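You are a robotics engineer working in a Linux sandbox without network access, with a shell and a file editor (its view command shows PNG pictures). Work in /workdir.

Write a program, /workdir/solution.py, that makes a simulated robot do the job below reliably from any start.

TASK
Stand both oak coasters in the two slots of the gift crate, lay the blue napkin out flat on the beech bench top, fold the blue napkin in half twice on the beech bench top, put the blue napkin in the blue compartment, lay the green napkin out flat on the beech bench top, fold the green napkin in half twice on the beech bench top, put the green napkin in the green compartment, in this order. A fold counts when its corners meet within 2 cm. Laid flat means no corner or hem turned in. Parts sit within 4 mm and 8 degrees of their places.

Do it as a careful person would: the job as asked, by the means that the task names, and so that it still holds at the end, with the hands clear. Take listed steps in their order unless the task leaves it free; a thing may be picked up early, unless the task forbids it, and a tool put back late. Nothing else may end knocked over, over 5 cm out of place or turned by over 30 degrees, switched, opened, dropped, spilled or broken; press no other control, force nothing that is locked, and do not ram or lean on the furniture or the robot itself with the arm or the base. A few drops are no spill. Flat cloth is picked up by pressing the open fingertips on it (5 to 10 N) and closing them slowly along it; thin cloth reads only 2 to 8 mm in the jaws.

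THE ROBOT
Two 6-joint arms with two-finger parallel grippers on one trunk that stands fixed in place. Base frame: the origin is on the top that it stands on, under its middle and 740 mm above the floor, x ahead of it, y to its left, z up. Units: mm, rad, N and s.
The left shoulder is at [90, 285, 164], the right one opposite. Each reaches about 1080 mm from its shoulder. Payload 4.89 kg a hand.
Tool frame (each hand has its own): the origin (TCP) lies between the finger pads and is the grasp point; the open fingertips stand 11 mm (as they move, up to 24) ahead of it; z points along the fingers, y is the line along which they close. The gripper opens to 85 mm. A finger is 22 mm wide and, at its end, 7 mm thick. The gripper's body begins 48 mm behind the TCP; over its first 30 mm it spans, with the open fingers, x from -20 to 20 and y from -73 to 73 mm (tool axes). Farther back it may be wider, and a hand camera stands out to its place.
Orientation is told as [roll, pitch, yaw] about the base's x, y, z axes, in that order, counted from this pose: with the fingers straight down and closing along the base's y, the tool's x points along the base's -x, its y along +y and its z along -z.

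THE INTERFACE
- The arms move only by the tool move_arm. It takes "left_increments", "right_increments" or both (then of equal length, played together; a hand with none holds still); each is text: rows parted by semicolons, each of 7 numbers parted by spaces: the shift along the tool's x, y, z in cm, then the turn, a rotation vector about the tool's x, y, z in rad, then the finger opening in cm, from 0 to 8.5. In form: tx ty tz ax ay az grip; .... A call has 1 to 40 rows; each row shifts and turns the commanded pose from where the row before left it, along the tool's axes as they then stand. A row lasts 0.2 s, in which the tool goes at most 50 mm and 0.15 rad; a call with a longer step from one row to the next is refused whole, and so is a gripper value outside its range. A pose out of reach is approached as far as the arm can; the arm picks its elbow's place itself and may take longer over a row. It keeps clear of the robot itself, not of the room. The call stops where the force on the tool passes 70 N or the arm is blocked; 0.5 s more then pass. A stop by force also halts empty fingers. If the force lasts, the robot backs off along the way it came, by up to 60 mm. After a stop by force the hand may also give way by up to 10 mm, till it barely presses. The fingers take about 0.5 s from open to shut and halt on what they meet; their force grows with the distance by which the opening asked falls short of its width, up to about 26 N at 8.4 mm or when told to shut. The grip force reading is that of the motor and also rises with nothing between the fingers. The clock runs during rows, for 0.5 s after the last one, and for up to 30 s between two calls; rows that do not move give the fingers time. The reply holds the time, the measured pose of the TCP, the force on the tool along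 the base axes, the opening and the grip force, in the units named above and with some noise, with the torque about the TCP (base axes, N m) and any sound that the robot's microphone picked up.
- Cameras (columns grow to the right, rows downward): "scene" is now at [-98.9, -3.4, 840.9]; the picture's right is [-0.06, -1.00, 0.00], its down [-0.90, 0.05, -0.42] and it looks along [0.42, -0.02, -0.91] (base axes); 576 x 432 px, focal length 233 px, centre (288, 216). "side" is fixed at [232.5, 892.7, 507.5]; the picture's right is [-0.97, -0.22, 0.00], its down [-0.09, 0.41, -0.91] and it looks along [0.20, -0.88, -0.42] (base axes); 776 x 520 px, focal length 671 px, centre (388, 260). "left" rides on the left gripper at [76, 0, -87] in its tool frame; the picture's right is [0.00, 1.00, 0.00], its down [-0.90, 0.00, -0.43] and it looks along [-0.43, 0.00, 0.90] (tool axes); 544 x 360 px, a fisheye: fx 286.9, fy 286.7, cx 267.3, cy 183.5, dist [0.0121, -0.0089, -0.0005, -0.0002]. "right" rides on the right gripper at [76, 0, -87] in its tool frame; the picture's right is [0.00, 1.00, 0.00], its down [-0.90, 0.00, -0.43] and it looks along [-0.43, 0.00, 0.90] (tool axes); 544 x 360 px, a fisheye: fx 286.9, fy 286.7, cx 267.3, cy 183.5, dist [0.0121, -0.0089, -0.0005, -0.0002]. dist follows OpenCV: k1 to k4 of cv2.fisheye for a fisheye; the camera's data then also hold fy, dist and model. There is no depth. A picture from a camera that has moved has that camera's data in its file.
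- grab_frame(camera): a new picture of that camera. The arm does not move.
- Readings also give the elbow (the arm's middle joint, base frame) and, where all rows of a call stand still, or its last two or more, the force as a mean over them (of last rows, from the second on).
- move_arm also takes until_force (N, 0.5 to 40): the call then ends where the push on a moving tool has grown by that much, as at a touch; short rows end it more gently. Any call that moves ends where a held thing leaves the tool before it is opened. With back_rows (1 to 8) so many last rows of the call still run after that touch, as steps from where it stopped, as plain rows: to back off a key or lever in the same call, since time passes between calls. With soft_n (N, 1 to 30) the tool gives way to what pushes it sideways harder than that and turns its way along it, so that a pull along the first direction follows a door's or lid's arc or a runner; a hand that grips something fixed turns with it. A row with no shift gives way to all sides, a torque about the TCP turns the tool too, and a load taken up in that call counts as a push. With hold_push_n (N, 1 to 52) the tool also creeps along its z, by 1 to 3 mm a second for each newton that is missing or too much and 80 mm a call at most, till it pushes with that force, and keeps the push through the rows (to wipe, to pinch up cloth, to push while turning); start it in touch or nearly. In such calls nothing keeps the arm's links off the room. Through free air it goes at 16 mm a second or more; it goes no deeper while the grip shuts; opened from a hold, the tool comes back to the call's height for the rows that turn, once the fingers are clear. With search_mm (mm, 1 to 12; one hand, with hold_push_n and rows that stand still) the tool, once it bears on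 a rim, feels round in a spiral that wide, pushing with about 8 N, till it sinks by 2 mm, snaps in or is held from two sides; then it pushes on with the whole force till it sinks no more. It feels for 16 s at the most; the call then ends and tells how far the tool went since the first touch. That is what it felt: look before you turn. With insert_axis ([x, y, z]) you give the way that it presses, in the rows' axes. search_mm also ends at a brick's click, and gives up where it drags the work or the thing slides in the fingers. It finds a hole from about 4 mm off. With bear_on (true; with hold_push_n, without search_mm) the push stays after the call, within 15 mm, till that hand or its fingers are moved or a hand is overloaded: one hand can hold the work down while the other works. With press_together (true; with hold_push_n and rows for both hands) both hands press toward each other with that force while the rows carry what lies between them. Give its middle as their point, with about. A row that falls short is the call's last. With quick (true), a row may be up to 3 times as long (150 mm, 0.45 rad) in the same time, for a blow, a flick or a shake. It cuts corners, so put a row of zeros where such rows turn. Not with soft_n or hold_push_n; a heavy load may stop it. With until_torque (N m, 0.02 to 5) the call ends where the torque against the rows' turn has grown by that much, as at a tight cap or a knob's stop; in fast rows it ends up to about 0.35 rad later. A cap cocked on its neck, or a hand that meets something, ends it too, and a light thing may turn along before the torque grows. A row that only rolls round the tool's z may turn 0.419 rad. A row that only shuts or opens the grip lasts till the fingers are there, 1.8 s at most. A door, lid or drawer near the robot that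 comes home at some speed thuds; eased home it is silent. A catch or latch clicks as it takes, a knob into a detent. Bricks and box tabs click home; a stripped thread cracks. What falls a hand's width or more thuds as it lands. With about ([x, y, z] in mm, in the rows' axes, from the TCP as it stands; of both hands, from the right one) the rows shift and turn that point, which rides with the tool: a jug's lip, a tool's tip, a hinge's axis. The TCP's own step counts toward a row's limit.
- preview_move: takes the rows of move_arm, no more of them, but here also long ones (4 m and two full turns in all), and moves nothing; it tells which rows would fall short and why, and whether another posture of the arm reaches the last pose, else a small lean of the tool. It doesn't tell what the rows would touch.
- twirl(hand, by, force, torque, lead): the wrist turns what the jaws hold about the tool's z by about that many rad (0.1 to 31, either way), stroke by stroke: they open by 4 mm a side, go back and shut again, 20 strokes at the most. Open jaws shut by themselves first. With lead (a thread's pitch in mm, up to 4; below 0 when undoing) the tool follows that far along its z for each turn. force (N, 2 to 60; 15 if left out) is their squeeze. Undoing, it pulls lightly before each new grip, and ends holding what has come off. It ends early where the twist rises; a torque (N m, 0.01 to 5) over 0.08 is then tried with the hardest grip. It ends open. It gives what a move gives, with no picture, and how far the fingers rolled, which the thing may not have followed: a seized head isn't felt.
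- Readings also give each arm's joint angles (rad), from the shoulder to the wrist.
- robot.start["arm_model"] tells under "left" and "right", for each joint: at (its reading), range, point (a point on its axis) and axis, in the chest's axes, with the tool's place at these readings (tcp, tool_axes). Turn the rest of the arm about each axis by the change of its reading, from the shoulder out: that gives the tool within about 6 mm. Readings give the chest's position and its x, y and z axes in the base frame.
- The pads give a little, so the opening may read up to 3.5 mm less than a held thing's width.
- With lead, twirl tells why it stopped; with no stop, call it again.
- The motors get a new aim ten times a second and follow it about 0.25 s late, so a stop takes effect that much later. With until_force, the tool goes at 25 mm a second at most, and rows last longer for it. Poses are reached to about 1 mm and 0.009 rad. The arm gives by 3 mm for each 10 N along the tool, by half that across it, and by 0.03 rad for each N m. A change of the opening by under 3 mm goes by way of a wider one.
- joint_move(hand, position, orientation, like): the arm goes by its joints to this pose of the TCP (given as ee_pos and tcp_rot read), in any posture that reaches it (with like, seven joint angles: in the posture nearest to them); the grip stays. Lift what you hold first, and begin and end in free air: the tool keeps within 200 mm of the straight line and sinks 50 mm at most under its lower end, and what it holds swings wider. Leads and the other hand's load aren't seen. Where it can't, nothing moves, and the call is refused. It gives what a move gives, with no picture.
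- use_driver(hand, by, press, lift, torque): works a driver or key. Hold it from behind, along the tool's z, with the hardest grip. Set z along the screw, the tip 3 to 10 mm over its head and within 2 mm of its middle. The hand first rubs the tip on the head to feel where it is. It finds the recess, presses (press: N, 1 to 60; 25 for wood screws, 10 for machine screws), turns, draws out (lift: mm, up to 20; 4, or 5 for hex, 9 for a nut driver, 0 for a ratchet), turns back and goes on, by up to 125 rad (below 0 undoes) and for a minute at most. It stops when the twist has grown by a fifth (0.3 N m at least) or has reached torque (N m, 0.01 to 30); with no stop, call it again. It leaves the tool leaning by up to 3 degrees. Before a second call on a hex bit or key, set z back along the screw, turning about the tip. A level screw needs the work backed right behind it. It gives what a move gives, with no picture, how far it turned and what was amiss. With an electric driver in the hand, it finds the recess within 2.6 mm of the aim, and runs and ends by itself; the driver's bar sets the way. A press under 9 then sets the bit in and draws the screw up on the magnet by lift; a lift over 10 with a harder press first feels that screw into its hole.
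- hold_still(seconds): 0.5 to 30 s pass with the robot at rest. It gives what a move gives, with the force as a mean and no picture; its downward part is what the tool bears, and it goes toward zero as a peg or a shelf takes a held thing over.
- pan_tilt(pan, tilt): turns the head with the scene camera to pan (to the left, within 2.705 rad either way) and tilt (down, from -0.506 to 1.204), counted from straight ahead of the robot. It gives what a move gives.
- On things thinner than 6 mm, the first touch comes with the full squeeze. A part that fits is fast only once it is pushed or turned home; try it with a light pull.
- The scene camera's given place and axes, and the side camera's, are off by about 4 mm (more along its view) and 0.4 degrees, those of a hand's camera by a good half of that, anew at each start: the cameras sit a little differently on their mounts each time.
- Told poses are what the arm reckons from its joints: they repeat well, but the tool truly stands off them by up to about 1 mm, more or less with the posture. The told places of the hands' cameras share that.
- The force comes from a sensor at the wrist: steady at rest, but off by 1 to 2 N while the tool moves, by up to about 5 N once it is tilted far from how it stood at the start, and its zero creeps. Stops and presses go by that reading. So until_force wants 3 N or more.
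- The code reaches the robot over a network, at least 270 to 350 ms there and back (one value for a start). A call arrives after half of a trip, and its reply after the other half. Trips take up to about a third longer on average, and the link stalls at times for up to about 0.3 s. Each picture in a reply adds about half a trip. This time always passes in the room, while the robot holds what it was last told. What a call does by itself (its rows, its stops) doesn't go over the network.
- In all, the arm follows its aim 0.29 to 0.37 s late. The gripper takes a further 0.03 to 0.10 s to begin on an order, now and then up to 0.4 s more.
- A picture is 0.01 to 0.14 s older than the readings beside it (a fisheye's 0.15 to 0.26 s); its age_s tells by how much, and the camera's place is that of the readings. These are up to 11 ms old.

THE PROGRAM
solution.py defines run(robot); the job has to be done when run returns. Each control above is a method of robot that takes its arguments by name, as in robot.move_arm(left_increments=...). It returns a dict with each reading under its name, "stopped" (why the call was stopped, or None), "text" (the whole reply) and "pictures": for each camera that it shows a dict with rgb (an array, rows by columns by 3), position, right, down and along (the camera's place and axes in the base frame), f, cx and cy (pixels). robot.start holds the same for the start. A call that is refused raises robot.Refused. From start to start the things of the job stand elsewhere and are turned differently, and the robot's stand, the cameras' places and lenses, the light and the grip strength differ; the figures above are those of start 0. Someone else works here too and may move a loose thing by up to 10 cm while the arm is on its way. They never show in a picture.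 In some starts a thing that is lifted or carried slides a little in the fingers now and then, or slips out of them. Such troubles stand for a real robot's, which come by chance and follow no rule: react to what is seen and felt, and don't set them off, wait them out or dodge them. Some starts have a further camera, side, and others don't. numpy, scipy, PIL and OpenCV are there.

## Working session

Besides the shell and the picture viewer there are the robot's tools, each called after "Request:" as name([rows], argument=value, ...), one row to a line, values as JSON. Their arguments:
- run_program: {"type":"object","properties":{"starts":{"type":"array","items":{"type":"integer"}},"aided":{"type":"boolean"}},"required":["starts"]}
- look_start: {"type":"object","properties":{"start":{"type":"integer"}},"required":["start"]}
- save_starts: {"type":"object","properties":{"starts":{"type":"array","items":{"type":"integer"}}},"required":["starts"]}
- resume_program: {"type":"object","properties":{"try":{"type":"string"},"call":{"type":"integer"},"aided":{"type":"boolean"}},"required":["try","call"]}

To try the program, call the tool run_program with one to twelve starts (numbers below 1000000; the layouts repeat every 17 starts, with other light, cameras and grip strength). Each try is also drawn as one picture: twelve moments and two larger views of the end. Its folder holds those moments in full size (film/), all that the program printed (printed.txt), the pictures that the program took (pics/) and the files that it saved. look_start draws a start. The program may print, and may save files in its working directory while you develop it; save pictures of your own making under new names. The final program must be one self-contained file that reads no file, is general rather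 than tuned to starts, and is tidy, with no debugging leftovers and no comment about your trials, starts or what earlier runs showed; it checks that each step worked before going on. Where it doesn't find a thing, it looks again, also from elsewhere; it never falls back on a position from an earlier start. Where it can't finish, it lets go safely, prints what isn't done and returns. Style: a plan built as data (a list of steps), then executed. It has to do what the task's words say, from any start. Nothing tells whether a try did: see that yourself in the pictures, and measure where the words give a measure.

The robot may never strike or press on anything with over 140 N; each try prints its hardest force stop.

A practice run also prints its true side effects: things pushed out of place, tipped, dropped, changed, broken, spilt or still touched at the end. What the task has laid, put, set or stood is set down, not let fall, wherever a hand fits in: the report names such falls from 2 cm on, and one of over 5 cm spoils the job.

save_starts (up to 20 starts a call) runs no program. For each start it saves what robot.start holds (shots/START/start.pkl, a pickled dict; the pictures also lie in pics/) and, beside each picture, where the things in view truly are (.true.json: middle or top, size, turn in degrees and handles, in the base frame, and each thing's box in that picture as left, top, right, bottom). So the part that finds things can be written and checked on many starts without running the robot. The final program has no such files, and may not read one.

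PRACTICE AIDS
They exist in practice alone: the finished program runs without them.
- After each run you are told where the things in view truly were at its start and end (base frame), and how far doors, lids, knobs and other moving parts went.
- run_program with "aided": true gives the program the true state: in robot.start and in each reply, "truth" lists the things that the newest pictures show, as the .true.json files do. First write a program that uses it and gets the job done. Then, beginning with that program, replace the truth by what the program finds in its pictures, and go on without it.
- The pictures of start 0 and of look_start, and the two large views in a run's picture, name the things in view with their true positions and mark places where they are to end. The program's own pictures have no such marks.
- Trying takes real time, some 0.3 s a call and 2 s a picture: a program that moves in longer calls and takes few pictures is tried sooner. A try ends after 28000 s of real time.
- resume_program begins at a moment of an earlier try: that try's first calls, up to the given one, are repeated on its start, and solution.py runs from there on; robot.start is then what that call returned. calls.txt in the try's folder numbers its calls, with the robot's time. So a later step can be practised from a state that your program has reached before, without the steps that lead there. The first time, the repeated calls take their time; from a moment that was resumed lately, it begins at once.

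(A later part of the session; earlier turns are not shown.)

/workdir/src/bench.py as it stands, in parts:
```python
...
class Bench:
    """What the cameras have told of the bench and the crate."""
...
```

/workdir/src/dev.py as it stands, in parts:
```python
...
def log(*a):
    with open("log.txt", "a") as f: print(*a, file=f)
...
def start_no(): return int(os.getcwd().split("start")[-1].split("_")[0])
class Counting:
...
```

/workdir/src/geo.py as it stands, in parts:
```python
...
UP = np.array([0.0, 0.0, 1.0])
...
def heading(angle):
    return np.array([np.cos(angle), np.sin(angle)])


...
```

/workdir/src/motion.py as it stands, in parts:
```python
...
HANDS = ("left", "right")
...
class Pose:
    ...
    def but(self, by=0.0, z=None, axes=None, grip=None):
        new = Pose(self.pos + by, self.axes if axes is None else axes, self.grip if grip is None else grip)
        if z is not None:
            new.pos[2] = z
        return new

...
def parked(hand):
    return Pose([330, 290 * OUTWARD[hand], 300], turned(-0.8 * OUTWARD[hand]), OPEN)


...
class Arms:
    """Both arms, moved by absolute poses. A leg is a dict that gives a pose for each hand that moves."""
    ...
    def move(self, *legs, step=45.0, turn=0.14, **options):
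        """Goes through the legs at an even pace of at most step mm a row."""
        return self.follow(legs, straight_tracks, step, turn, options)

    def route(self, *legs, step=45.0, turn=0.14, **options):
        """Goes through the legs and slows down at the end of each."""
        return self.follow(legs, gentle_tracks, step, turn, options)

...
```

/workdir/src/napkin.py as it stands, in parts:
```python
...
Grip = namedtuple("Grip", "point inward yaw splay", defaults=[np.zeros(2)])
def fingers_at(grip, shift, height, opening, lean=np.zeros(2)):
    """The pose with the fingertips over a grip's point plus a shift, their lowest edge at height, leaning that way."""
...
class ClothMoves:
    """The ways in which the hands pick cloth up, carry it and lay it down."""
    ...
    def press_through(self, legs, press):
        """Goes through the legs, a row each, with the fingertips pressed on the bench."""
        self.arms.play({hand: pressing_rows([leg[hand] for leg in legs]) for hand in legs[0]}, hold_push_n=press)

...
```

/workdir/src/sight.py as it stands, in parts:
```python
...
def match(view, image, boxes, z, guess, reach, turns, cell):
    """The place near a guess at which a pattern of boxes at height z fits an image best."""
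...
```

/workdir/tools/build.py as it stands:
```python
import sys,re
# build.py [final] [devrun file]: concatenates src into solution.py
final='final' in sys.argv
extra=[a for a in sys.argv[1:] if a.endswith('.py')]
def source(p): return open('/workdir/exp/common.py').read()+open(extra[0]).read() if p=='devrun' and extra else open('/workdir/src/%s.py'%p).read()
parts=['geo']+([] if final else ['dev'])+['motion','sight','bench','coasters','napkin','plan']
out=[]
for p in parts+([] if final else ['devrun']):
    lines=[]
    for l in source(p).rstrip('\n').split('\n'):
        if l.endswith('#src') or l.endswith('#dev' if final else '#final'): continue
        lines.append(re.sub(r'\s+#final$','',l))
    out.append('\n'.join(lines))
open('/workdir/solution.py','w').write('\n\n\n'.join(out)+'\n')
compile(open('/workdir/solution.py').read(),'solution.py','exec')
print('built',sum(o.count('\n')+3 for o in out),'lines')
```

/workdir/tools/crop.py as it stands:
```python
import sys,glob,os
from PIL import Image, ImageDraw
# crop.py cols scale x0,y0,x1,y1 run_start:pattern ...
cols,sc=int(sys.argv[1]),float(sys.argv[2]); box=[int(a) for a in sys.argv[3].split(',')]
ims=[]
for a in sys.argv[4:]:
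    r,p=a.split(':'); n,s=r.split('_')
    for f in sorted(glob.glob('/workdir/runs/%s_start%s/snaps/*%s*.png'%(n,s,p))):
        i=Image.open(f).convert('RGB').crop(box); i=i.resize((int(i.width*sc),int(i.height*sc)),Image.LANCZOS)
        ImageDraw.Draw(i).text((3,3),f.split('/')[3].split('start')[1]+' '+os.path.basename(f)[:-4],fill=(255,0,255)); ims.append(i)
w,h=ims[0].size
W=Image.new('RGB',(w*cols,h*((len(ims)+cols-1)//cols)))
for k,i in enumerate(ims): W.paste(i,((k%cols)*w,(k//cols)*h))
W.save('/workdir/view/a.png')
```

Request:
run_program(starts=[4,5,6,7], aided=true)

```text
start 4: the program ran to its end; ended at 47 s after 22 calls; force stops 5, the hardest at 70 N; side effects: none; picture: runs/053_start4/film.png
truly, at the start (base frame, mm): oak coaster middle [464.0, 424.0, 53.0], turned -15.0 degrees; oak coaster middle [478.0, 478.0, 53.0], turned -15.0 degrees; blue napkin middle [455.0, -278.0, 21.0], its own corners [[453.0, -302.0, 1.0], [529.0, -297.0, 2.0], [520.0, -264.0, 9.0], [360.0, -245.0, 1.0]], 23% lying open; beech bench top top [325.0, -25.0, 0.0], turned -90.0 degrees; blue compartment top [475.0, -133.0, 6.0], turned 0.0 degrees; green napkin middle [470.0, 259.0, 15.0], its own corners [[475.0, 239.0, 1.0], [568.0, 272.0, 12.0], [528.0, 263.0, 48.0], [337.0, 266.0, 1.0]], 31% lying open; green compartment top [475.0, 83.0, 6.0], turned 0.0 degrees; light switch rocker middle [735.0, 300.0, 403.0], turned to 7.0 degrees (shut -7.0, open 7.0); plywood gift crate middle [475.0, -25.0, 18.0], turned 0.0 degrees; coaster holder middle [471.0, 451.0, 12.0], turned -15.0 degrees; yellow t-shirt middle [270.0, 400.0, 33.0], its own corners (two of the hem, then the upper outer ends) [[306.0, 487.0, 2.0], [178.0, 386.0,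 2.0], [253.0, 363.0, 1.0], [357.0, 439.0, 1.0]], the middle of its top edge [317.0, 330.0, 10.0], 21% lying open; folded teal t-shirt middle [522.0, -516.0, 30.0], turned -89.0 degrees
truly, at the end (base frame, mm): oak coaster middle [464.0, 424.0, 53.0], turned -15.0 degrees; oak coaster middle [478.0, 478.0, 53.0], turned -15.0 degrees; blue napkin middle [455.0, -278.0, 21.0], its own corners [[453.0, -302.0, 1.0], [529.0, -297.0, 2.0], [520.0, -264.0, 9.0], [360.0, -245.0, 1.0]], 23% lying open; beech bench top top [325.0, -25.0, 0.0], turned -90.0 degrees; blue compartment top [475.0, -133.0, 6.0], turned 0.0 degrees; green napkin middle [470.0, 259.0, 15.0], its own corners [[475.0, 239.0, 1.0], [568.0, 272.0, 12.0], [528.0, 263.0, 48.0], [337.0, 266.0, 1.0]], 31% lying open; green compartment top [475.0, 83.0, 6.0], turned 0.0 degrees; plywood gift crate middle [475.0, -25.0, 18.0], turned 0.0 degrees; yellow t-shirt middle [270.0, 400.0, 33.0], its own corners (two of the hem, then the upper outer ends) [[306.0, 487.0, 2.0], [178.0, 386.0, 2.0], [253.0, 363.0, 1.0], [357.0, 439.0, 1.0]], the middle of its top edge [317.0, 330.0, 10.0], 21% lying open; red t-shirt middle [270.0, -451.0, 34.0], its own corners (two of the hem, then the upper outer ends) [[357.0, -486.0, 2.0], [258.0, -359.0, 2.0], [233.0, -434.0, 1.0], [309.0, -537.0, 1.0]], the middle of its top edge [200.0, -497.0, 10.0], 21% lying open
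truly, parts that move: light switch rocker turns from -7 (shut) to 7 (open) degrees: 7 at the start, 7 to 7 on the way, 7 at the end

start 5: the program ran to its end; ended at 49 s after 22 calls; force stops 5, the hardest at 70 N; side effects: none; picture: runs/053_start5/film.png
truly, at the start (base frame, mm): oak coaster middle [466.0, 464.0, 53.0], turned -16.0 degrees; oak coaster middle [481.0, 518.0, 53.0], turned -16.0 degrees; blue napkin middle [455.0, -229.0, 21.0], its own corners [[453.0, -252.0, 1.0], [528.0, -247.0, 2.0], [520.0, -214.0, 9.0], [360.0, -195.0, 1.0]], 23% lying open; beech bench top top [325.0, 25.0, 0.0], turned -90.0 degrees; blue compartment top [475.0, -83.0, 6.0], turned 0.0 degrees; green napkin middle [491.0, 287.0, 16.0], its own corners [[479.0, 252.0, 1.0], [568.0, 334.0, 1.0], [537.0, 300.0, 23.0], [394.0, 321.0, 1.0]], 29% lying open; green compartment top [475.0, 133.0, 6.0], turned 0.0 degrees; plywood gift crate middle [475.0, 25.0, 18.0], turned 0.0 degrees; yellow t-shirt middle [270.0, 451.0, 33.0], its own corners (two of the hem, then the upper outer ends) [[306.0, 537.0, 2.0], [179.0, 437.0, 2.0], [253.0, 413.0, 1.0], [357.0, 489.0, 1.0]], the middle of its top edge [317.0, 380.0, 11.0], 21% lying open
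truly, at the end (base frame, mm): oak coaster middle [466.0, 464.0, 53.0], turned -16.0 degrees; oak coaster middle [481.0, 518.0, 53.0], turned -16.0 degrees; blue napkin middle [455.0, -229.0, 21.0], its own corners [[453.0, -252.0, 1.0], [528.0, -247.0, 2.0], [520.0, -214.0, 9.0], [360.0, -195.0, 1.0]], 23% lying open; beech bench top top [325.0, 25.0, 0.0], turned -90.0 degrees; blue compartment top [475.0, -83.0, 6.0], turned 0.0 degrees; green napkin middle [491.0, 287.0, 16.0], its own corners [[479.0, 252.0, 1.0], [568.0, 334.0, 1.0], [537.0, 300.0, 23.0], [394.0, 321.0, 1.0]], 29% lying open; green compartment top [475.0, 133.0, 6.0], turned 0.0 degrees; plywood gift crate middle [475.0, 25.0, 18.0], turned 0.0 degrees; red t-shirt middle [270.0, -401.0, 34.0], its own corners (two of the hem, then the upper outer ends) [[357.0, -436.0, 2.0], [258.0, -309.0, 2.0], [233.0, -384.0, 1.0], [309.0, -487.0, 1.0]], the middle of its top edge [200.0, -447.0, 10.0], 21% lying open; yellow t-shirt middle [270.0, 451.0, 33.0], its own corners (two of the hem, then the upper outer ends) [[306.0, 537.0, 2.0], [179.0, 437.0, 2.0], [253.0, 413.0, 1.0], [357.0, 489.0, 1.0]], the middle of its top edge [317.0, 380.0, 11.0], 21% lying open

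start 6: the program ran to its end; ended at 52 s after 22 calls; force stops 4, the hardest at 70 N; side effects: none; picture: runs/053_start6/film.png
truly, at the start (base frame, mm): oak coaster middle [492.0, 460.0, 53.0], turned 24.0 degrees; oak coaster middle [469.0, 512.0, 53.0], turned 24.0 degrees; blue napkin middle [455.0, -279.0, 21.0], its own corners [[453.0, -302.0, 1.0], [528.0, -297.0, 2.0], [520.0, -264.0, 9.0], [360.0, -245.0, 1.0]], 23% lying open; beech bench top top [325.0, -25.0, 0.0], turned -90.0 degrees; blue compartment top [475.0, -133.0, 6.0], turned 0.0 degrees; green napkin middle [494.0, 255.0, 18.0], its own corners [[499.0, 240.0, 1.0], [571.0, 270.0, 2.0], [562.0, 234.0, 27.0], [448.0, 218.0, 8.0]], 18% lying open; green compartment top [475.0, 83.0, 6.0], turned 0.0 degrees; plywood gift crate middle [475.0, -25.0, 18.0], turned 0.0 degrees; coaster holder middle [481.0, 486.0, 12.0], turned 24.0 degrees; yellow t-shirt middle [269.0, 402.0, 32.0], its own corners (two of the hem, then the upper outer ends) [[306.0, 487.0, 2.0], [179.0, 388.0, 2.0], [253.0, 363.0, 1.0], [357.0, 439.0, 1.0]], the middle of its top edge [317.0, 330.0, 13.0], 21% lying open; folded teal t-shirt middle [522.0, -516.0, 30.0], turned -90.0 degrees; door lever middle [772.0, 711.0, 281.0], turned to -0.0 degrees (shut 0.0, open 40.0)
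truly, at the end (base frame, mm): oak coaster middle [492.0, 460.0, 53.0], turned 24.0 degrees; oak coaster middle [469.0, 512.0, 53.0], turned 24.0 degrees; blue napkin middle [455.0, -279.0, 21.0], its own corners [[453.0, -302.0, 1.0], [528.0, -297.0, 2.0], [520.0, -264.0, 9.0], [360.0, -245.0, 1.0]], 23% lying open; beech bench top top [325.0, -25.0, 0.0], turned -90.0 degrees; blue compartment top [475.0, -133.0, 6.0], turned 0.0 degrees; green napkin middle [494.0, 255.0, 18.0], its own corners [[499.0, 240.0, 1.0], [571.0, 270.0, 2.0], [562.0, 234.0, 27.0], [448.0, 218.0, 8.0]], 18% lying open; green compartment top [475.0, 83.0, 6.0], turned 0.0 degrees; plywood gift crate middle [475.0, -25.0, 18.0], turned 0.0 degrees; yellow t-shirt middle [269.0, 402.0, 32.0], its own corners (two of the hem, then the upper outer ends) [[306.0, 487.0, 2.0], [179.0, 388.0, 2.0], [253.0, 363.0, 1.0], [357.0, 439.0, 1.0]], the middle of its top edge [317.0, 330.0, 12.0], 21% lying open; red t-shirt middle [270.0, -451.0, 34.0], its own corners (two of the hem, then the upper outer ends) [[357.0, -486.0, 2.0], [258.0, -359.0, 2.0], [233.0, -434.0, 1.0], [309.0, -537.0, 1.0]], the middle of its top edge [200.0, -497.0, 10.0], 21% lying open
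truly, parts that move: door lever turns from 0 (shut) to 40 (open) degrees: -0 at the start, -0 to -0 on the way, -0 at the end

start 7: the program ran to its end; ended at 49 s after 22 calls; force stops 5, the hardest at 70 N; side effects: none; picture: runs/053_start7/film.png
truly, at the start (base frame, mm): oak coaster middle [607.0, 344.0, 53.0], turned -2.0 degrees; oak coaster middle [609.0, 400.0, 53.0], turned -2.0 degrees; blue napkin middle [455.0, -279.0, 21.0], its own corners [[453.0, -302.0, 1.0], [528.0, -297.0, 2.0], [520.0, -264.0, 9.0], [360.0, -245.0, 1.0]], 23% lying open; beech bench top top [325.0, -25.0, 0.0], turned -90.0 degrees; blue compartment top [475.0, -133.0, 6.0], turned 0.0 degrees; green napkin middle [478.0, 249.0, 13.0], its own corners [[502.0, 227.0, 1.0], [565.0, 269.0, 11.0], [560.0, 286.0, 4.0], [340.0, 278.0, 1.0]], 39% lying open; green compartment top [475.0, 83.0, 6.0], turned 0.0 degrees; light switch rocker middle [736.0, 300.0, 403.0], turned to 7.0 degrees (shut -7.0, open 7.0); coaster holder middle [608.0, 372.0, 12.0], turned -2.0 degrees; plywood gift crate middle [475.0, -25.0, 18.0], turned 0.0 degrees; folded teal t-shirt middle [522.0, -516.0, 30.0], turned -90.0 degrees; folded teal t-shirt middle [525.0, -514.0, 10.0], turned -91.0 degrees; yellow t-shirt middle [271.0, 400.0, 33.0], its own corners (two of the hem, then the upper outer ends) [[306.0, 487.0, 2.0], [179.0, 386.0, 2.0], [253.0, 363.0, 1.0], [357.0, 439.0, 1.0]], the middle of its top edge [317.0, 329.0, 10.0], 21% lying open
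truly, at the end (base frame, mm): oak coaster middle [607.0, 344.0, 53.0], turned -2.0 degrees; oak coaster middle [609.0, 400.0, 53.0], turned -2.0 degrees; blue napkin middle [455.0, -279.0, 21.0], its own corners [[453.0, -302.0, 1.0], [528.0, -297.0, 2.0], [520.0, -264.0, 9.0], [360.0, -245.0, 1.0]], 23% lying open; beech bench top top [325.0, -25.0, 0.0], turned -90.0 degrees; blue compartment top [475.0, -133.0, 6.0], turned 0.0 degrees; green napkin middle [478.0, 249.0, 13.0], its own corners [[502.0, 227.0, 1.0], [565.0, 269.0, 11.0], [560.0, 286.0, 4.0], [340.0, 278.0, 1.0]], 39% lying open; green compartment top [475.0, 83.0, 6.0], turned 0.0 degrees; plywood gift crate middle [475.0, -25.0, 18.0], turned 0.0 degrees; yellow t-shirt middle [271.0, 400.0, 33.0], its own corners (two of the hem, then the upper outer ends) [[306.0, 487.0, 2.0], [179.0, 386.0, 2.0], [253.0, 363.0, 1.0], [357.0, 439.0, 1.0]], the middle of its top edge [317.0, 329.0, 10.0], 21% lying open; red t-shirt middle [270.0, -451.0, 34.0], its own corners (two of the hem, then the upper outer ends) [[357.0, -486.0, 2.0], [258.0, -359.0, 2.0], [233.0, -434.0, 1.0], [309.0, -537.0, 1.0]], the middle of its top edge [200.0, -497.0, 10.0], 21% lying open
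truly, parts that move: light switch rocker turns from -7 (shut) to 7 (open) degrees: 7 at the start, 7 to 7 on the way, 7 at the end
```

```bash
cd /workdir; grep -h RES runs/05[23]_*/log.txt; for d in runs/05[23]_*; do stat -c '%w %y %n' $d/log.txt; done; stat -c '%w %n' runs/05[23]_*
```

```text
RES 0 STOP:z23.9,f1/z23.7,f0 STOP:z24.1,f-0/z24.8,f2 STOP:z24.3,f0/z24.0,f0 STOP:z24.0,f0/z23.7,f1 STOP:z24.0,f3/z23.5,f1
RES 1 z25.2,f8/z25.8,f8 z25.2,f8/z25.7,f9 z25.3,f8/z25.7,f7 z25.1,f8/z25.6,f8 z25.4,f7/z25.7,f9
RES 2 z24.3,f8 STOP:z24.7,f3 STOP:z24.8,f2 z24.3,f8 z24.3,f8
RES 3 STOP:z25.6,f31 STOP:z26.7,f3 z25.9,f6 STOP:z25.8,f2 STOP:z26.3,f3
RES 4 STOP:z25.2,f1/z25.6,f1 STOP:z25.1,f2/z25.9,f2 STOP:z25.2,f2/z25.7,f1 STOP:z25.2,f1/z26.2,f2 STOP:z25.7,f0/z26.0,f3
RES 5 STOP:z25.5,f13/z27.7,f1 STOP:z25.6,f0/z26.5,f1 STOP:z24.8,f3/z26.0,f0 STOP:z25.7,f0/z26.6,f0 STOP:z25.2,f12/z26.0,f31
RES 6 STOP:z25.3,f-0/z25.6,f-1 STOP:z25.3,f0/z25.4,f5 STOP:z25.7,f-0/z25.8,f3 STOP:z25.7,f2/z25.9,f1 z25.1,f2/z25.5,f7
RES 7 STOP:z23.7,f1/z26.2,f0 STOP:z24.1,f2/z26.6,f-0 STOP:z23.9,f2/z26.5,f4 STOP:z23.7,f1/z26.3,f-0 STOP:z23.6,f0/z26.9,f-3
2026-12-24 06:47:02.018862453 +0000 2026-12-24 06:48:04.139974644 +0000 runs/052_start0/log.txt
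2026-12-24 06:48:08.787334748 +0000 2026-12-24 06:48:08.790102140 +0000 runs/052_start1/log.txt
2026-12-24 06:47:09.550862771 +0000 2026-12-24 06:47:51.803770120 +0000 runs/052_start2/log.txt
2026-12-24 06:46:57.306862255 +0000 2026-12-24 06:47:54.750864678 +0000 runs/052_start3/log.txt
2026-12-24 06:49:14.822868055 +0000 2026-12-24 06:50:06.010870214 +0000 runs/053_start4/log.txt
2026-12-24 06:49:26.238868536 +0000 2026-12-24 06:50:23.158870937 +0000 runs/053_start5/log.txt
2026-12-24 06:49:50.486869559 +0000 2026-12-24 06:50:51.102872116 +0000 runs/053_start6/log.txt
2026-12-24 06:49:14.315609357 +0000 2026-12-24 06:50:06.834870249 +0000 runs/053_start7/log.txt
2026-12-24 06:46:43.494861672 +0000 runs/052_start0
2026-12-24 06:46:45.222861745 +0000 runs/052_start1
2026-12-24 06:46:43.958861692 +0000 runs/052_start2
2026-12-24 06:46:41.434861585 +0000 runs/052_start3
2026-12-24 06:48:54.662867205 +0000 runs/053_start4
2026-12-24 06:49:07.114867730 +0000 runs/053_start5
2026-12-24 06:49:27.142868574 +0000 runs/053_start6
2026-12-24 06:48:55.074867222 +0000 runs/053_start7
```

```bash
cd /workdir; head -3 runs/052_start3/log.txt | cut -c1-400; cat > exp/e54.py <<'EOF'
def run(robot):
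    st = start_no(); robot = Counting(robot); k = st % 4
    arms = Arms(robot); bench = Bench(arms); moves = ClothMoves(bench)
    h = np.pi / 2
    cases = [dict(), dict(yaw=h - 0.1), dict(yaw=h - 0.3), dict(yaw=h / 2), dict(yaw=0), dict(lean=0.04), dict(lean=-0.04), dict(slide=0),
             dict(opening=53, lean=0.04), dict(yaw=h + 0.15), dict(p=(320, -220)), dict(p=(320, -220), yaw=0), dict(slide=-1), dict(lean=0.12), dict(lean=-0.12), dict(yaw=0, slide=-1)]
    arms.route({h: parked(h) for h in HANDS})
    for case in cases[k::4]:
        c = dict(p=(140, -37), yaw=h, lean=0, slide=1, opening=40); c.update(case); opening = c["opening"]
        g = Grip(np.array(c["p"], float), heading(c["yaw"] - h), c["yaw"])
        def at(height, gap=opening): return {"right": fingers_at(g, g.inward * c["slide"] * (opening - gap) / 2, height, gap, -g.inward * c["lean"])}
        out = []
        arms.route(at(40), at(18))
        for _ in range(3):
            tag = ""
            try:
                arms.move(at(18), step=8); arms.move(at(3), step=8)
                moves.press_through([at(3, x) for x in [opening] * 7 + list(np.linspace(opening, 0, 9)) + [0, 0]], 8)
            except Trouble as e: tag = "STOP:"
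            r = arms.reply
            out.append(tag + "z%.1f,o%.0f,f%.0f" % (r["right_ee_pos"][2], r["right_opening"], r["right_wrist_force"][2]))
            arms.move({"right": arms.aim["right"].but(by=14 * UP)}, step=8)
        arms.move(at(40), step=8)
        log("RES", case, *out)
EOF
python3 tools/build.py exp/e54.py
```

```text
STOP stopped in row 17 (right hand): the force on the tool passed its limit at 70 N (the readings are from after the stop); the commanded pose is now the measured one
STOP stopped in row 18 (right hand): the force on the tool passed its limit at 70 N (the readings are from after the stop); the commanded pose is now the measured one
STOP stopped in row 18 (right hand): the force on the tool passed its limit at 70 N (the readings are from after the stop); the commanded pose is now the measured one
built 1573 lines
```

Request:
run_program(starts=[0,1,2,7], aided=true)

```text
start 0: the program ran to its end; ended at 130 s after 57 calls; force stops 2, the hardest at 70 N; side effects: none; picture: runs/054_start0/film.png
truly, at the start (base frame, mm): oak coaster middle [540.0, 388.0, 53.0], turned -8.0 degrees; oak coaster middle [548.0, 444.0, 53.0], turned -8.0 degrees; blue napkin middle [455.0, -278.0, 21.0], its own corners [[453.0, -302.0, 1.0], [529.0, -297.0, 2.0], [520.0, -264.0, 9.0], [360.0, -245.0, 1.0]], 23% lying open; beech bench top top [325.0, -25.0, 0.0], turned -90.0 degrees; blue compartment top [475.0, -133.0, 6.0], turned 0.0 degrees; green napkin middle [506.0, 271.0, 20.0], its own corners [[511.0, 256.0, 1.0], [576.0, 297.0, 19.0], [560.0, 266.0, 42.0], [428.0, 247.0, 6.0]], 19% lying open; green compartment top [475.0, 83.0, 6.0], turned 0.0 degrees; light switch rocker middle [735.0, 300.0, 403.0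], turned to 7.0 degrees (shut -7.0, open 7.0); coaster holder middle [544.0, 416.0, 12.0], turned -8.0 degrees; plywood gift crate middle [475.0, -25.0, 18.0], turned 0.0 degrees; door lever middle [772.0, 712.0, 281.0], turned to -0.0 degrees (shut 0.0, open 40.0); folded teal t-shirt middle [522.0, -516.0, 30.0], turned -89.0 degrees; yellow t-shirt middle [270.0, 400.0, 33.0], its own corners (two of the hem, then the upper outer ends) [[306.0, 487.0, 2.0], [178.0, 386.0, 2.0], [253.0, 363.0, 1.0], [357.0, 439.0, 1.0]], the middle of its top edge [317.0, 330.0, 10.0], 21% lying open; folded teal t-shirt middle [525.0, -514.0, 10.0], turned -91.0 degrees
truly, at the end (base frame, mm): oak coaster middle [540.0, 388.0, 53.0], turned -8.0 degrees; oak coaster middle [548.0, 444.0, 53.0], turned -8.0 degrees; blue napkin middle [455.0, -278.0, 21.0], its own corners [[453.0, -302.0, 1.0], [529.0, -297.0, 2.0], [520.0, -264.0, 9.0], [360.0, -245.0, 1.0]], 23% lying open; beech bench top top [325.0, -25.0, 0.0], turned -90.0 degrees; blue compartment top [475.0, -133.0, 6.0], turned 0.0 degrees; green napkin middle [506.0, 271.0, 20.0], its own corners [[511.0, 256.0, 1.0], [576.0, 297.0, 19.0], [560.0, 266.0, 42.0], [428.0, 247.0, 6.0]], 19% lying open; green compartment top [475.0, 83.0, 6.0], turned 0.0 degrees; yellow t-shirt middle [270.0, 400.0, 33.0], its own corners (two of the hem, then the upper outer ends) [[306.0, 487.0, 2.0], [178.0, 386.0, 2.0], [253.0, 363.0, 1.0], [357.0, 439.0, 1.0]], the middle of its top edge [317.0, 330.0, 10.0], 21% lying open; plywood gift crate middle [475.0, -25.0, 18.0], turned 0.0 degrees; coaster holder middle [544.0, 416.0, 12.0], turned -8.0 degrees; light switch rocker middle [735.0, 300.0, 403.0], turned to 7.0 degrees (shut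 -7.0, open 7.0); red t-shirt middle [270.0, -451.0, 34.0], its own corners (two of the hem, then the upper outer ends) [[357.0, -486.0, 2.0], [258.0, -359.0, 2.0], [233.0, -434.0, 1.0], [309.0, -537.0, 1.0]], the middle of its top edge [200.0, -497.0, 10.0], 21% lying open
truly, parts that move: light switch rocker turns from -7 (shut) to 7 (open) degrees: 7 at the start, 7 to 7 on the way, 7 at the end; door lever turns from 0 (shut) to 40 (open) degrees: -0 at the start, -0 to -0 on the way, -0 at the end

start 1: the program ran to its end; ended at 126 s after 57 calls; force stops 6, the hardest at 70 N; side effects: none; picture: runs/054_start1/film.png
truly, at the start (base frame, mm): oak coaster middle [513.0, 430.0, 53.0], turned -33.0 degrees; oak coaster middle [543.0, 476.0, 53.0], turned -33.0 degrees; blue napkin middle [455.0, -279.0, 21.0], its own corners [[453.0, -302.0, 1.0], [528.0, -297.0, 2.0], [520.0, -264.0, 9.0], [360.0, -245.0, 1.0]], 23% lying open; beech bench top top [325.0, -25.0, 0.0], turned -90.0 degrees; blue compartment top [475.0, -133.0, 6.0], turned 0.0 degrees; green napkin middle [490.0, 257.0, 15.0], its own corners [[489.0, 247.0, 1.0], [571.0, 254.0, 7.0], [597.0, 279.0, 1.0], [371.0, 316.0, 2.0]], 35% lying open; green compartment top [475.0, 83.0, 6.0], turned 0.0 degrees; light switch rocker middle [736.0, 300.0, 403.0], turned to 7.0 degrees (shut -7.0, open 7.0); plywood gift crate middle [475.0, -25.0, 18.0], turned 0.0 degrees; coaster holder middle [528.0, 453.0, 12.0], turned -33.0 degrees; door lever middle [772.0, 711.0, 281.0], turned to -0.0 degrees (shut 0.0, open 40.0); yellow t-shirt middle [271.0, 400.0, 33.0], its own corners (two of the hem, then the upper outer ends) [[306.0, 487.0, 2.0], [179.0, 386.0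, 2.0], [253.0, 363.0, 1.0], [357.0, 439.0, 1.0]], the middle of its top edge [317.0, 329.0, 10.0], 21% lying open; folded teal t-shirt middle [522.0, -516.0, 30.0], turned -90.0 degrees; folded teal t-shirt middle [525.0, -514.0, 10.0], turned -91.0 degrees
truly, at the end (base frame, mm): oak coaster middle [513.0, 430.0, 53.0], turned -33.0 degrees; oak coaster middle [543.0, 476.0, 53.0], turned -33.0 degrees; blue napkin middle [455.0, -279.0, 21.0], its own corners [[453.0, -302.0, 1.0], [528.0, -297.0, 2.0], [520.0, -264.0, 9.0], [360.0, -245.0, 1.0]], 23% lying open; beech bench top top [325.0, -25.0, 0.0], turned -90.0 degrees; blue compartment top [475.0, -133.0, 6.0], turned 0.0 degrees; green napkin middle [490.0, 257.0, 15.0], its own corners [[489.0, 247.0, 1.0], [571.0, 254.0, 7.0], [597.0, 279.0, 1.0], [371.0, 316.0, 2.0]], 35% lying open; green compartment top [475.0, 83.0, 6.0], turned 0.0 degrees; yellow t-shirt middle [271.0, 400.0, 33.0], its own corners (two of the hem, then the upper outer ends) [[306.0, 487.0, 2.0], [179.0, 386.0, 2.0], [253.0, 363.0, 1.0], [357.0, 439.0, 1.0]], the middle of its top edge [317.0, 329.0, 10.0], 21% lying open; plywood gift crate middle [475.0, -25.0, 18.0], turned 0.0 degrees; coaster holder middle [528.0, 453.0, 12.0], turned -33.0 degrees; light switch rocker middle [736.0, 300.0, 403.0], turned to 7.0 degrees (shut -7.0, open 7.0); red t-shirt middle [270.0, -451.0, 34.0], its own corners (two of the hem, then the upper outer ends) [[357.0, -486.0, 2.0], [258.0, -359.0, 2.0], [233.0, -434.0, 1.0], [309.0, -537.0, 1.0]], the middle of its top edge [200.0, -497.0, 10.0], 21% lying open
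truly, parts that move: light switch rocker turns from -7 (shut) to 7 (open) degrees: 7 at the start, 7 to 7 on the way, 7 at the end; door lever turns from 0 (shut) to 40 (open) degrees: -0 at the start, -0 to -0 on the way, -0 at the end

start 2: the program ran to its end; ended at 125 s after 57 calls; force stops 1, the hardest at 70 N; side effects: none; picture: runs/054_start2/film.png
truly, at the start (base frame, mm): oak coaster middle [637.0, 383.0, 53.0], turned 27.0 degrees; oak coaster middle [612.0, 433.0, 53.0], turned 27.0 degrees; blue napkin middle [455.0, -279.0, 21.0], its own corners [[453.0, -302.0, 1.0], [528.0, -297.0, 2.0], [520.0, -264.0, 9.0], [360.0, -245.0, 1.0]], 23% lying open; beech bench top top [325.0, -25.0, 0.0], turned -90.0 degrees; blue compartment top [475.0, -133.0, 6.0], turned 0.0 degrees; green napkin middle [486.0, 285.0, 21.0], its own corners [[488.0, 272.0, 1.0], [562.0, 284.0, 2.0], [543.0, 269.0, 22.0], [405.0, 280.0, 2.0]], 19% lying open; green compartment top [475.0, 83.0, 6.0], turned 0.0 degrees; light switch rocker middle [736.0, 300.0, 403.0], turned to 7.0 degrees (shut -7.0, open 7.0); coaster holder middle [625.0, 408.0, 12.0], turned 27.0 degrees; plywood gift crate middle [475.0, -25.0, 18.0], turned 0.0 degrees; door lever middle [772.0, 711.0, 281.0], turned to -0.0 degrees (shut 0.0, open 40.0); folded teal t-shirt middle [522.0, -516.0, 30.0], turned -90.0 degrees; folded teal t-shirt middle [525.0, -514.0, 10.0], turned -91.0 degrees; yellow t-shirt middle [271.0, 400.0, 33.0], its own corners (two of the hem, then the upper outer ends) [[306.0, 487.0, 2.0], [179.0, 386.0, 2.0], [253.0, 363.0, 1.0], [357.0, 439.0, 1.0]], the middle of its top edge [317.0, 329.0, 10.0], 21% lying open
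truly, at the end (base frame, mm): oak coaster middle [637.0, 383.0, 53.0], turned 27.0 degrees; oak coaster middle [612.0, 433.0, 53.0], turned 27.0 degrees; blue napkin middle [455.0, -279.0, 21.0], its own corners [[453.0, -302.0, 1.0], [528.0, -297.0, 2.0], [520.0, -264.0, 9.0], [360.0, -245.0, 1.0]], 23% lying open; beech bench top top [325.0, -25.0, 0.0], turned -90.0 degrees; blue compartment top [475.0, -133.0, 6.0], turned 0.0 degrees; green napkin middle [486.0, 285.0, 21.0], its own corners [[488.0, 272.0, 1.0], [562.0, 284.0, 2.0], [543.0, 269.0, 22.0], [405.0, 280.0, 2.0]], 19% lying open; green compartment top [475.0, 83.0, 6.0], turned 0.0 degrees; yellow t-shirt middle [271.0, 400.0, 33.0], its own corners (two of the hem, then the upper outer ends) [[306.0, 487.0, 2.0], [179.0, 386.0, 2.0], [253.0, 363.0, 1.0], [357.0, 439.0, 1.0]], the middle of its top edge [317.0, 329.0, 10.0], 21% lying open; plywood gift crate middle [475.0, -25.0, 18.0], turned 0.0 degrees; light switch rocker middle [736.0, 300.0, 403.0], turned to 7.0 degrees (shut -7.0, open 7.0); red t-shirt middle [270.0, -451.0, 34.0], its own corners (two of the hem, then the upper outer ends) [[357.0, -486.0, 2.0], [258.0, -359.0, 2.0], [233.0, -434.0, 1.0], [309.0, -537.0, 1.0]], the middle of its top edge [200.0, -497.0, 10.0], 21% lying open; coaster holder middle [625.0, 408.0, 12.0], turned 27.0 degrees
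truly, parts that move: light switch rocker turns from -7 (shut) to 7 (open) degrees: 7 at the start, 7 to 7 on the way, 7 at the end; door lever turns from 0 (shut) to 40 (open) degrees: -0 at the start, -0 to -0 on the way, -0 at the end

start 7: the program ran to its end; ended at 143 s after 57 calls; force stops 0; side effects: none; picture: runs/054_start7/film.png
truly, at the start (base frame, mm): oak coaster middle [607.0, 344.0, 53.0], turned -2.0 degrees; oak coaster middle [609.0, 400.0, 53.0], turned -2.0 degrees; blue napkin middle [455.0, -279.0, 21.0], its own corners [[453.0, -302.0, 1.0], [528.0, -297.0, 2.0], [520.0, -264.0, 9.0], [360.0, -245.0, 1.0]], 23% lying open; beech bench top top [325.0, -25.0, 0.0], turned -90.0 degrees; blue compartment top [475.0, -133.0, 6.0], turned 0.0 degrees; green napkin middle [478.0, 249.0, 13.0], its own corners [[502.0, 227.0, 1.0], [565.0, 269.0, 11.0], [560.0, 286.0, 4.0], [340.0, 278.0, 1.0]], 39% lying open; green compartment top [475.0, 83.0, 6.0], turned 0.0 degrees; light switch rocker middle [736.0, 300.0, 403.0], turned to 7.0 degrees (shut -7.0, open 7.0); coaster holder middle [608.0, 372.0, 12.0], turned -2.0 degrees; plywood gift crate middle [475.0, -25.0, 18.0], turned 0.0 degrees; folded teal t-shirt middle [522.0, -516.0, 30.0], turned -90.0 degrees; folded teal t-shirt middle [525.0, -514.0, 10.0], turned -91.0 degrees; yellow t-shirt middle [271.0, 400.0, 33.0], its own corners (two of the hem, then the upper outer ends) [[306.0, 487.0, 2.0], [179.0, 386.0, 2.0], [253.0, 363.0, 1.0], [357.0, 439.0, 1.0]], the middle of its top edge [317.0, 329.0, 10.0], 21% lying open
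truly, at the end (base frame, mm): oak coaster middle [607.0, 344.0, 53.0], turned -2.0 degrees; oak coaster middle [609.0, 400.0, 53.0], turned -2.0 degrees; blue napkin middle [455.0, -279.0, 21.0], its own corners [[453.0, -302.0, 1.0], [528.0, -297.0, 2.0], [520.0, -264.0, 9.0], [360.0, -245.0, 1.0]], 23% lying open; beech bench top top [325.0, -25.0, 0.0], turned -90.0 degrees; blue compartment top [475.0, -133.0, 6.0], turned 0.0 degrees; green napkin middle [478.0, 249.0, 13.0], its own corners [[502.0, 227.0, 1.0], [565.0, 269.0, 11.0], [560.0, 286.0, 4.0], [340.0, 278.0, 1.0]], 39% lying open; green compartment top [475.0, 83.0, 6.0], turned 0.0 degrees; yellow t-shirt middle [271.0, 400.0, 33.0], its own corners (two of the hem, then the upper outer ends) [[306.0, 487.0, 2.0], [179.0, 386.0, 2.0], [253.0, 363.0, 1.0], [357.0, 439.0, 1.0]], the middle of its top edge [317.0, 329.0, 10.0], 21% lying open; plywood gift crate middle [475.0, -25.0, 18.0], turned 0.0 degrees; coaster holder middle [608.0, 372.0, 12.0], turned -2.0 degrees; light switch rocker middle [736.0, 300.0, 403.0], turned to 7.0 degrees (shut -7.0, open 7.0); red t-shirt middle [270.0, -451.0, 34.0], its own corners (two of the hem, then the upper outer ends) [[357.0, -486.0, 2.0], [258.0, -359.0, 2.0], [233.0, -434.0, 1.0], [309.0, -537.0, 1.0]], the middle of its top edge [200.0, -497.0, 10.0], 21% lying open
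truly, parts that move: light switch rocker turns from -7 (shut) to 7 (open) degrees: 7 at the start, 7 to 7 on the way, 7 at the end
```

```bash
cd /workdir; grep -h RES runs/054_*/log.txt; grep -h STOP runs/054_*/log.txt | grep -v RES | cut -c1-250 | head -12
```

```text
RES {} z23.6,o0,f10 z23.6,o0,f10 STOP:z23.7,o0,f1
RES {'yaw': 0} z23.7,o0,f7 z23.9,o0,f7 z23.5,o0,f7
RES {'opening': 53, 'lean': 0.04} STOP:z23.7,o0,f2 z23.5,o0,f7 z23.6,o0,f8
RES {'slide': -1} z23.6,o0,f8 z23.5,o0,f8 z23.4,o0,f8
RES {'yaw': 1.4707963267948965} z23.9,o0,f8 STOP:z23.8,o0,f1 STOP:z23.9,o0,f1
RES {'lean': 0.04} STOP:z24.2,o0,f1 STOP:z24.1,o0,f3 z23.9,o0,f8
RES {'yaw': 1.7207963267948965} z24.0,o0,f8 STOP:z23.9,o0,f4 STOP:z24.1,o0,f0
RES {'lean': 0.12} z24.1,o0,f6 z24.2,o0,f8 z24.0,o0,f8
RES {'yaw': 1.2707963267948965} z23.7,o0,f9 z23.7,o0,f8 z23.6,o0,f9
RES {'lean': -0.04} z23.6,o0,f6 z23.8,o0,f7 z23.6,o0,f7
RES {'p': (320, -220)} STOP:z23.9,o0,f0 z23.5,o0,f9 z23.5,o0,f8
RES {'lean': -0.12} z23.7,o0,f10 z23.8,o0,f8 z23.8,o0,f9
RES {'yaw': 0.7853981633974483} z23.8,o0,f9 z24.1,o0,f9 z23.9,o0,f8
RES {'slide': 0} z24.0,o0,f11 z23.9,o0,f8 z23.9,o0,f8
RES {'p': (320, -220), 'yaw': 0} z23.7,o0,f9 z23.9,o0,f6 z24.1,o0,f7
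RES {'yaw': 0, 'slide': -1} z24.0,o0,f8 z24.0,o0,f8 z23.8,o0,f8
STOP stopped in row 16 (right hand): the force on the tool passed its limit at 70 N (the readings are from after the stop); the commanded pose is now the measured one
STOP stopped in row 17 (right hand): the force on the tool passed its limit at 70 N (the readings are from after the stop); the commanded pose is now the measured one
STOP stopped in row 17 (right hand): the force on the tool passed its limit at 70 N (the readings are from after the stop); the commanded pose is now the measured one
STOP stopped in row 17 (right hand): the force on the tool passed its limit at 70 N (the readings are from after the stop); the commanded pose is now the measured one
STOP stopped in row 17 (right hand): the force on the tool passed its limit at 70 N (the readings are from after the stop); the commanded pose is now the measured one
STOP stopped in row 18 (right hand): the force on the tool passed its limit at 70 N (the readings are from after the stop); the commanded pose is now the measured one
STOP stopped in row 17 (right hand): the force on the tool passed its limit at 70 N (the readings are from after the stop); the commanded pose is now the measured one
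STOP stopped in row 16 (right hand): the force on the tool passed its limit at 70 N (the readings are from after the stop); the commanded pose is now the measured one
STOP stopped in row 18 (right hand): the force on the tool passed its limit at 70 N (the readings are from after the stop); the commanded pose is now the measured one
```

```bash
cd /workdir; grep -n "def stow" -A16 src_old/napkin_047.py 2>/dev/null | head -30; ls src_old; cat > tools/stows.py <<'EOF'
import sys,re,glob,numpy as np
# stows.py run: the corners before the stow pinch, the openings, and the corners after it
for d in sorted(glob.glob('/workdir/runs/%s_*'%sys.argv[1]),key=lambda d:int(d.split('start')[1])):
    rows=[]
    for l in open(d+'/log.txt'):
        m=re.match(r'T ([a-z ]+) (\[\[.*\]\]) gap (\d+) open (\S+) (\S+)',l)
        if l.startswith('VAR'): col=l[4]
        if m: rows.append((m[1],np.array(eval(m[2])),m[3],min(float(m[4]),float(m[5])),col))
    f=lambda v:','.join(str(int(x)) for x in v)
    for i,r in enumerate(rows):
        if r[0]=='regripped' and i+2<len(rows) and rows[i+2][0]=='lowered':
            a,b=r[1],rows[i+2][1]; ra,rb=a-a[2],b-b[2]
            print(d.split('start')[1]+r[4],'o %.1f %.1f'%(r[3],rows[i+2][3]),'| before',f(ra[0]),f(ra[1]),f(ra[3]),'g'+r[2],'| after',f(rb[0]),f(rb[1]),f(rb[3]),'g'+rows[i+2][2],'FB',f(b[2]))
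EOF
python3 tools/stows.py 047; python3 tools/stows.py 048
```

```text
549:    def stow(self):
550-        """Takes the folded napkin by the middle of its last fold and lays it into its compartment."""
551-        hand, home = self.side, self.bench.compartment(self.colour)
552-        _, _, left, right = facing(self.take_in_hand().quad(), heading(0))
553-        inward, opening = left_of(unit(right - left)), BITE + 10
554-        yaw = -OUTWARD[hand] * np.pi / 2
555-        grip = Grip((left + right) / 2 + (BITE - opening / 2) * inward, inward, bearing(inward) + yaw)
556-        self.arms.route({OTHER[hand]: parked(OTHER[hand])})
557-        self.pinch({hand: grip}, opening=opening, press=9.0, clear=25.0, slide=1.0, drop=2.2)
558-        tell(self.arms, "regripped", [hand])  #dev
559-        self.moves.carry_into(hand, grip._replace(point=grip.point + inward * opening / 2),
560-                              Grip(home.at([BITE - 75, 0]), heading(home.yaw), home.yaw + yaw))
561-
562-    def is_stowed(self):
563-        """Whether it lies in its compartment, still as small as a napkin that is folded twice."""
564-        self.bench.look_at_crate()
565-        self.outline, contents = None, self.bench.contents(self.colour)
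__pycache__
cloth.py
dev.py
exp_011.txt
exp_015.txt
exp_016.txt
exp_hang.py
exp_loop.py
geo.py
kin.py
motion.py
napkin_017.py
napkin_040.py
napkin_041.py
napkin_042.py
napkin_046.py
napkin_047.py
napkin_049.py
old_cloth_007.txt
rigid.py
sight.py
96b o 6.8 3.7 | before 6,-5,3 3,1,4 1,-1,1 g8 | after 0,-1,7 -1,2,6 -1,0,1 g7 FB 537,-24,7
96g o 7.5 2.4 | before -15,-23,14 0,13,38 -5,-8,14 g46 | after -58,-14,13 -2,2,4 -38,-6,14 g61 FB 546,85,9
97b o 6.8 2.4 | before 4,8,11 9,10,11 2,-1,5 g17 | after -23,1,14 -12,2,12 -9,-6,8 g27 FB 557,-289,7
97g o 10.8 7.7 | before -12,10,45 1,8,39 0,0,10 g48 | after -23,-20,24 -42,39,-9 -18,20,-9 g70 FB 558,26,23
98b o 2.9 2.9 | before 0,-2,12 8,-8,0 0,8,0 g18 | after -26,-20,14 -15,-22,0 -19,-5,1 g36 FB 554,-257,7
98g o 4.3 4.3 | before -3,-12,12 -9,-8,3 -1,-32,14 g35 | after -19,15,9 -22,11,0 -8,2,22 g28 FB 542,24,7
100b o 8.0 4.4 | before -52,9,9 0,-8,34 0,31,17 g60 | after -1,-9,11 -7,-8,3 -3,9,11 g19 FB 533,-141,7
100g o 8.0 6.8 | before -21,-2,12 0,-4,5 -1,2,0 g24 | after -22,-11,14 -1,-10,7 -2,1,0 g28 FB 553,190,7
101b o 2.3 2.3 | before -7,11,25 -24,4,17 4,2,1 g32 | after -33,-4,8 -26,-7,11 -9,-3,1 g34 FB 559,-274,15
101g o 7.2 3.4 | before 0,-8,16 -7,-3,14 -6,-16,8 g19 | after -16,-7,14 -22,-4,11 -18,-18,5 g26 FB 540,42,9
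102b o 4.3 4.3 | before -43,2,7 -14,-6,30 0,-1,1 g44 | after 20,-3,14 23,-8,0 -6,-1,0 g30 FB 522,-187,7
102g o 7.3 4.1 | before 9,-6,15 4,-1,5 9,0,1 g18 | after -6,-5,14 -6,-2,7 -3,2,1 g16 FB 540,148,7
103b o 9.2 8.4 | before -28,-2,15 -8,0,12 -2,-1,7 g32 | after -48,-4,15 -23,-5,12 -5,3,10 g50 FB 551,-202,7
103g o 6.7 3.6 | before -6,12,8 0,12,10 -2,-1,1 g16 | after -1,1,9 8,-2,12 -4,-1,1 g16 FB 536,141,7
104b o 6.8 4.4 | before -105,40,40 3,-4,10 8,1,1 g126 | after -113,38,50 -3,4,11 3,5,4 g129 FB 556,-177,7
104g o 7.3 6.0 | before 1,6,9 0,8,8 1,-3,0 g14 | after -3,1,7 -3,4,6 -2,-2,0 g9 FB 537,142,8
105b o 4.0 3.2 | before -2,4,14 1,-2,10 8,-5,0 g19 | after -24,15,10 -19,7,9 -17,12,-3 g30 FB 541,-170,10
105g o 6.8 3.6 | before -20,3,5 -3,15,8 -6,6,12 g21 | after -27,-5,3 -18,8,7 -11,8,15 g28 FB 553,-65,7
106b o 4.8 4.0 | before 2,-7,13 -15,-4,7 11,0,1 g27 | after -30,5,10 -18,8,-2 -14,19,-5 g32 FB 556,-75,12
106g o 8.4 8.0 | before 8,15,4 13,12,0 0,7,2 g18 | after -13,8,5 0,3,1 -14,5,4 g16 FB 551,138,8
107b o 10.5 10.5 | before -86,99,31 -9,-1,4 -4,-1,0 g135 | after -103,93,32 -15,0,3 -5,0,1 g142 FB 549,-148,7
```

```bash
cd /workdir; cat tools/packets.py | head -60; python3 tools/packets.py stowed 049 24 | tail -3; ls -t view | head -3
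```

```text
import sys,glob,json,os,re,numpy as np,cv2,pickle
from PIL import Image, ImageDraw
sys.path.insert(0,'/workdir/src')
from geo import *
# dataset of top views of folded napkins: packets(kind) -> list of (name, View, colour, true corners, truth)
def load(f):
    j=json.load(open(f[:-3]+'json')); j['rgb']=np.array(Image.open(f).convert('RGB')); return j
def packets(kind,runs=('047','049')):
    out=[]
    for run in runs:
      for d in sorted(glob.glob('/workdir/runs/%s_*'%run),key=lambda d:int(d.split('start')[1])):
        acts=[(l[4:].split(' napkin t')[0].split(' t ')[0],int(l.split()[-1])) for l in open(d+'/log.txt') if l.startswith('ACT')]
        last={}
        for f in sorted(glob.glob(d+'/snaps/*_lookat*.png')):
            j=json.load(open(f[:-3]+'json')); prev=[a for a in acts if a[1]<j['call']]
            if not prev: continue
            t=[t for t in j.get('truth') or [] if t['name']==j['colour']]
            if not t: continue
            k={'fold':'half','fold again':'turned','iron':'quarter','settle':'quarter','bend_back':'quarter','put':'stowed'}.get(prev[-1][0],prev[-1][0])
            if k==kind and (kind!='stowed' or 'crate' in f) and (prev[-1] not in last or last[prev[-1]][2]==j['colour'][:-7]): last[prev[-1]]=(d.split('start')[1]+j['colour'][0]+prev[-1][0][0],f,j['colour'][:-7],np.array(t[0]['own_corners'],float),t[0])
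        out+=list(last.values())
    return out
def gap(c,dims=3): return max(length((p-q)[:dims]) for p in c for q in c)
def tile(v,mid,size,res,z,gain,c,text):
    n=int(size/res); m=(np.arange(n)-n/2)*res
    im=cv2.remap(v.rgb,v.pixels(grid(mid[0]-m,mid[1]-m),z).astype(np.float32),None,cv2.INTER_CUBIC).astype(np.float32).sum(-1)
    g=np.median(im[n//2-n//8:n//2+n//8,n//2-n//8:n//2+n//8])
    i=Image.fromarray(np.clip(150+np.log(im/g+1e-3)*gain,0,255).astype(np.uint8)).convert('RGB'); dr=ImageDraw.Draw(i)
    for q in c:
        u,w=n/2+(mid[1]-q[1])/res,n/2+(mid[0]-q[0])/res; dr.ellipse([u-1.5,w-1.5,u+1.5,w+1.5],fill=(255,0,0))
    dr.text((2,n-12),text,fill=(0,0,200)); return i
def sheet(tiles,cols):
    w,h=tiles[0].size; W=Image.new('RGB',(w*cols,h*((len(tiles)+cols-1)//cols)))
    for k,i in enumerate(tiles): W.paste(i,((k%cols)*w,(k//cols)*h))
    W.save('/workdir/view/a.png'); print(W.size)
if __name__=='__main__':
    P=packets(sys.argv[1],sys.argv[2].split(',')); P.sort(key=lambda p:gap(p[3])); print(len(P))
    sheet([tile(View(load(f)),np.array(t['centre'][:2]),175,0.95,10.0 if sys.argv[1]=='stowed' else 4.0,350,c,'%s g%.0f/%.0f'%(n,gap(c),gap(c,2))) for n,f,col,c,t in P][:int(sys.argv[3])],8)
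19
(1472, 552)
a.png
b.png
scenesB.png
```

```bash
cd /workdir; python3 tools/crop.py 7 0.46 0,0,544,360 $(for s in 108 109 110 111 112 114 116 117 118 119; do echo 049_$s:raised; done)
```

```text
(no output)
```

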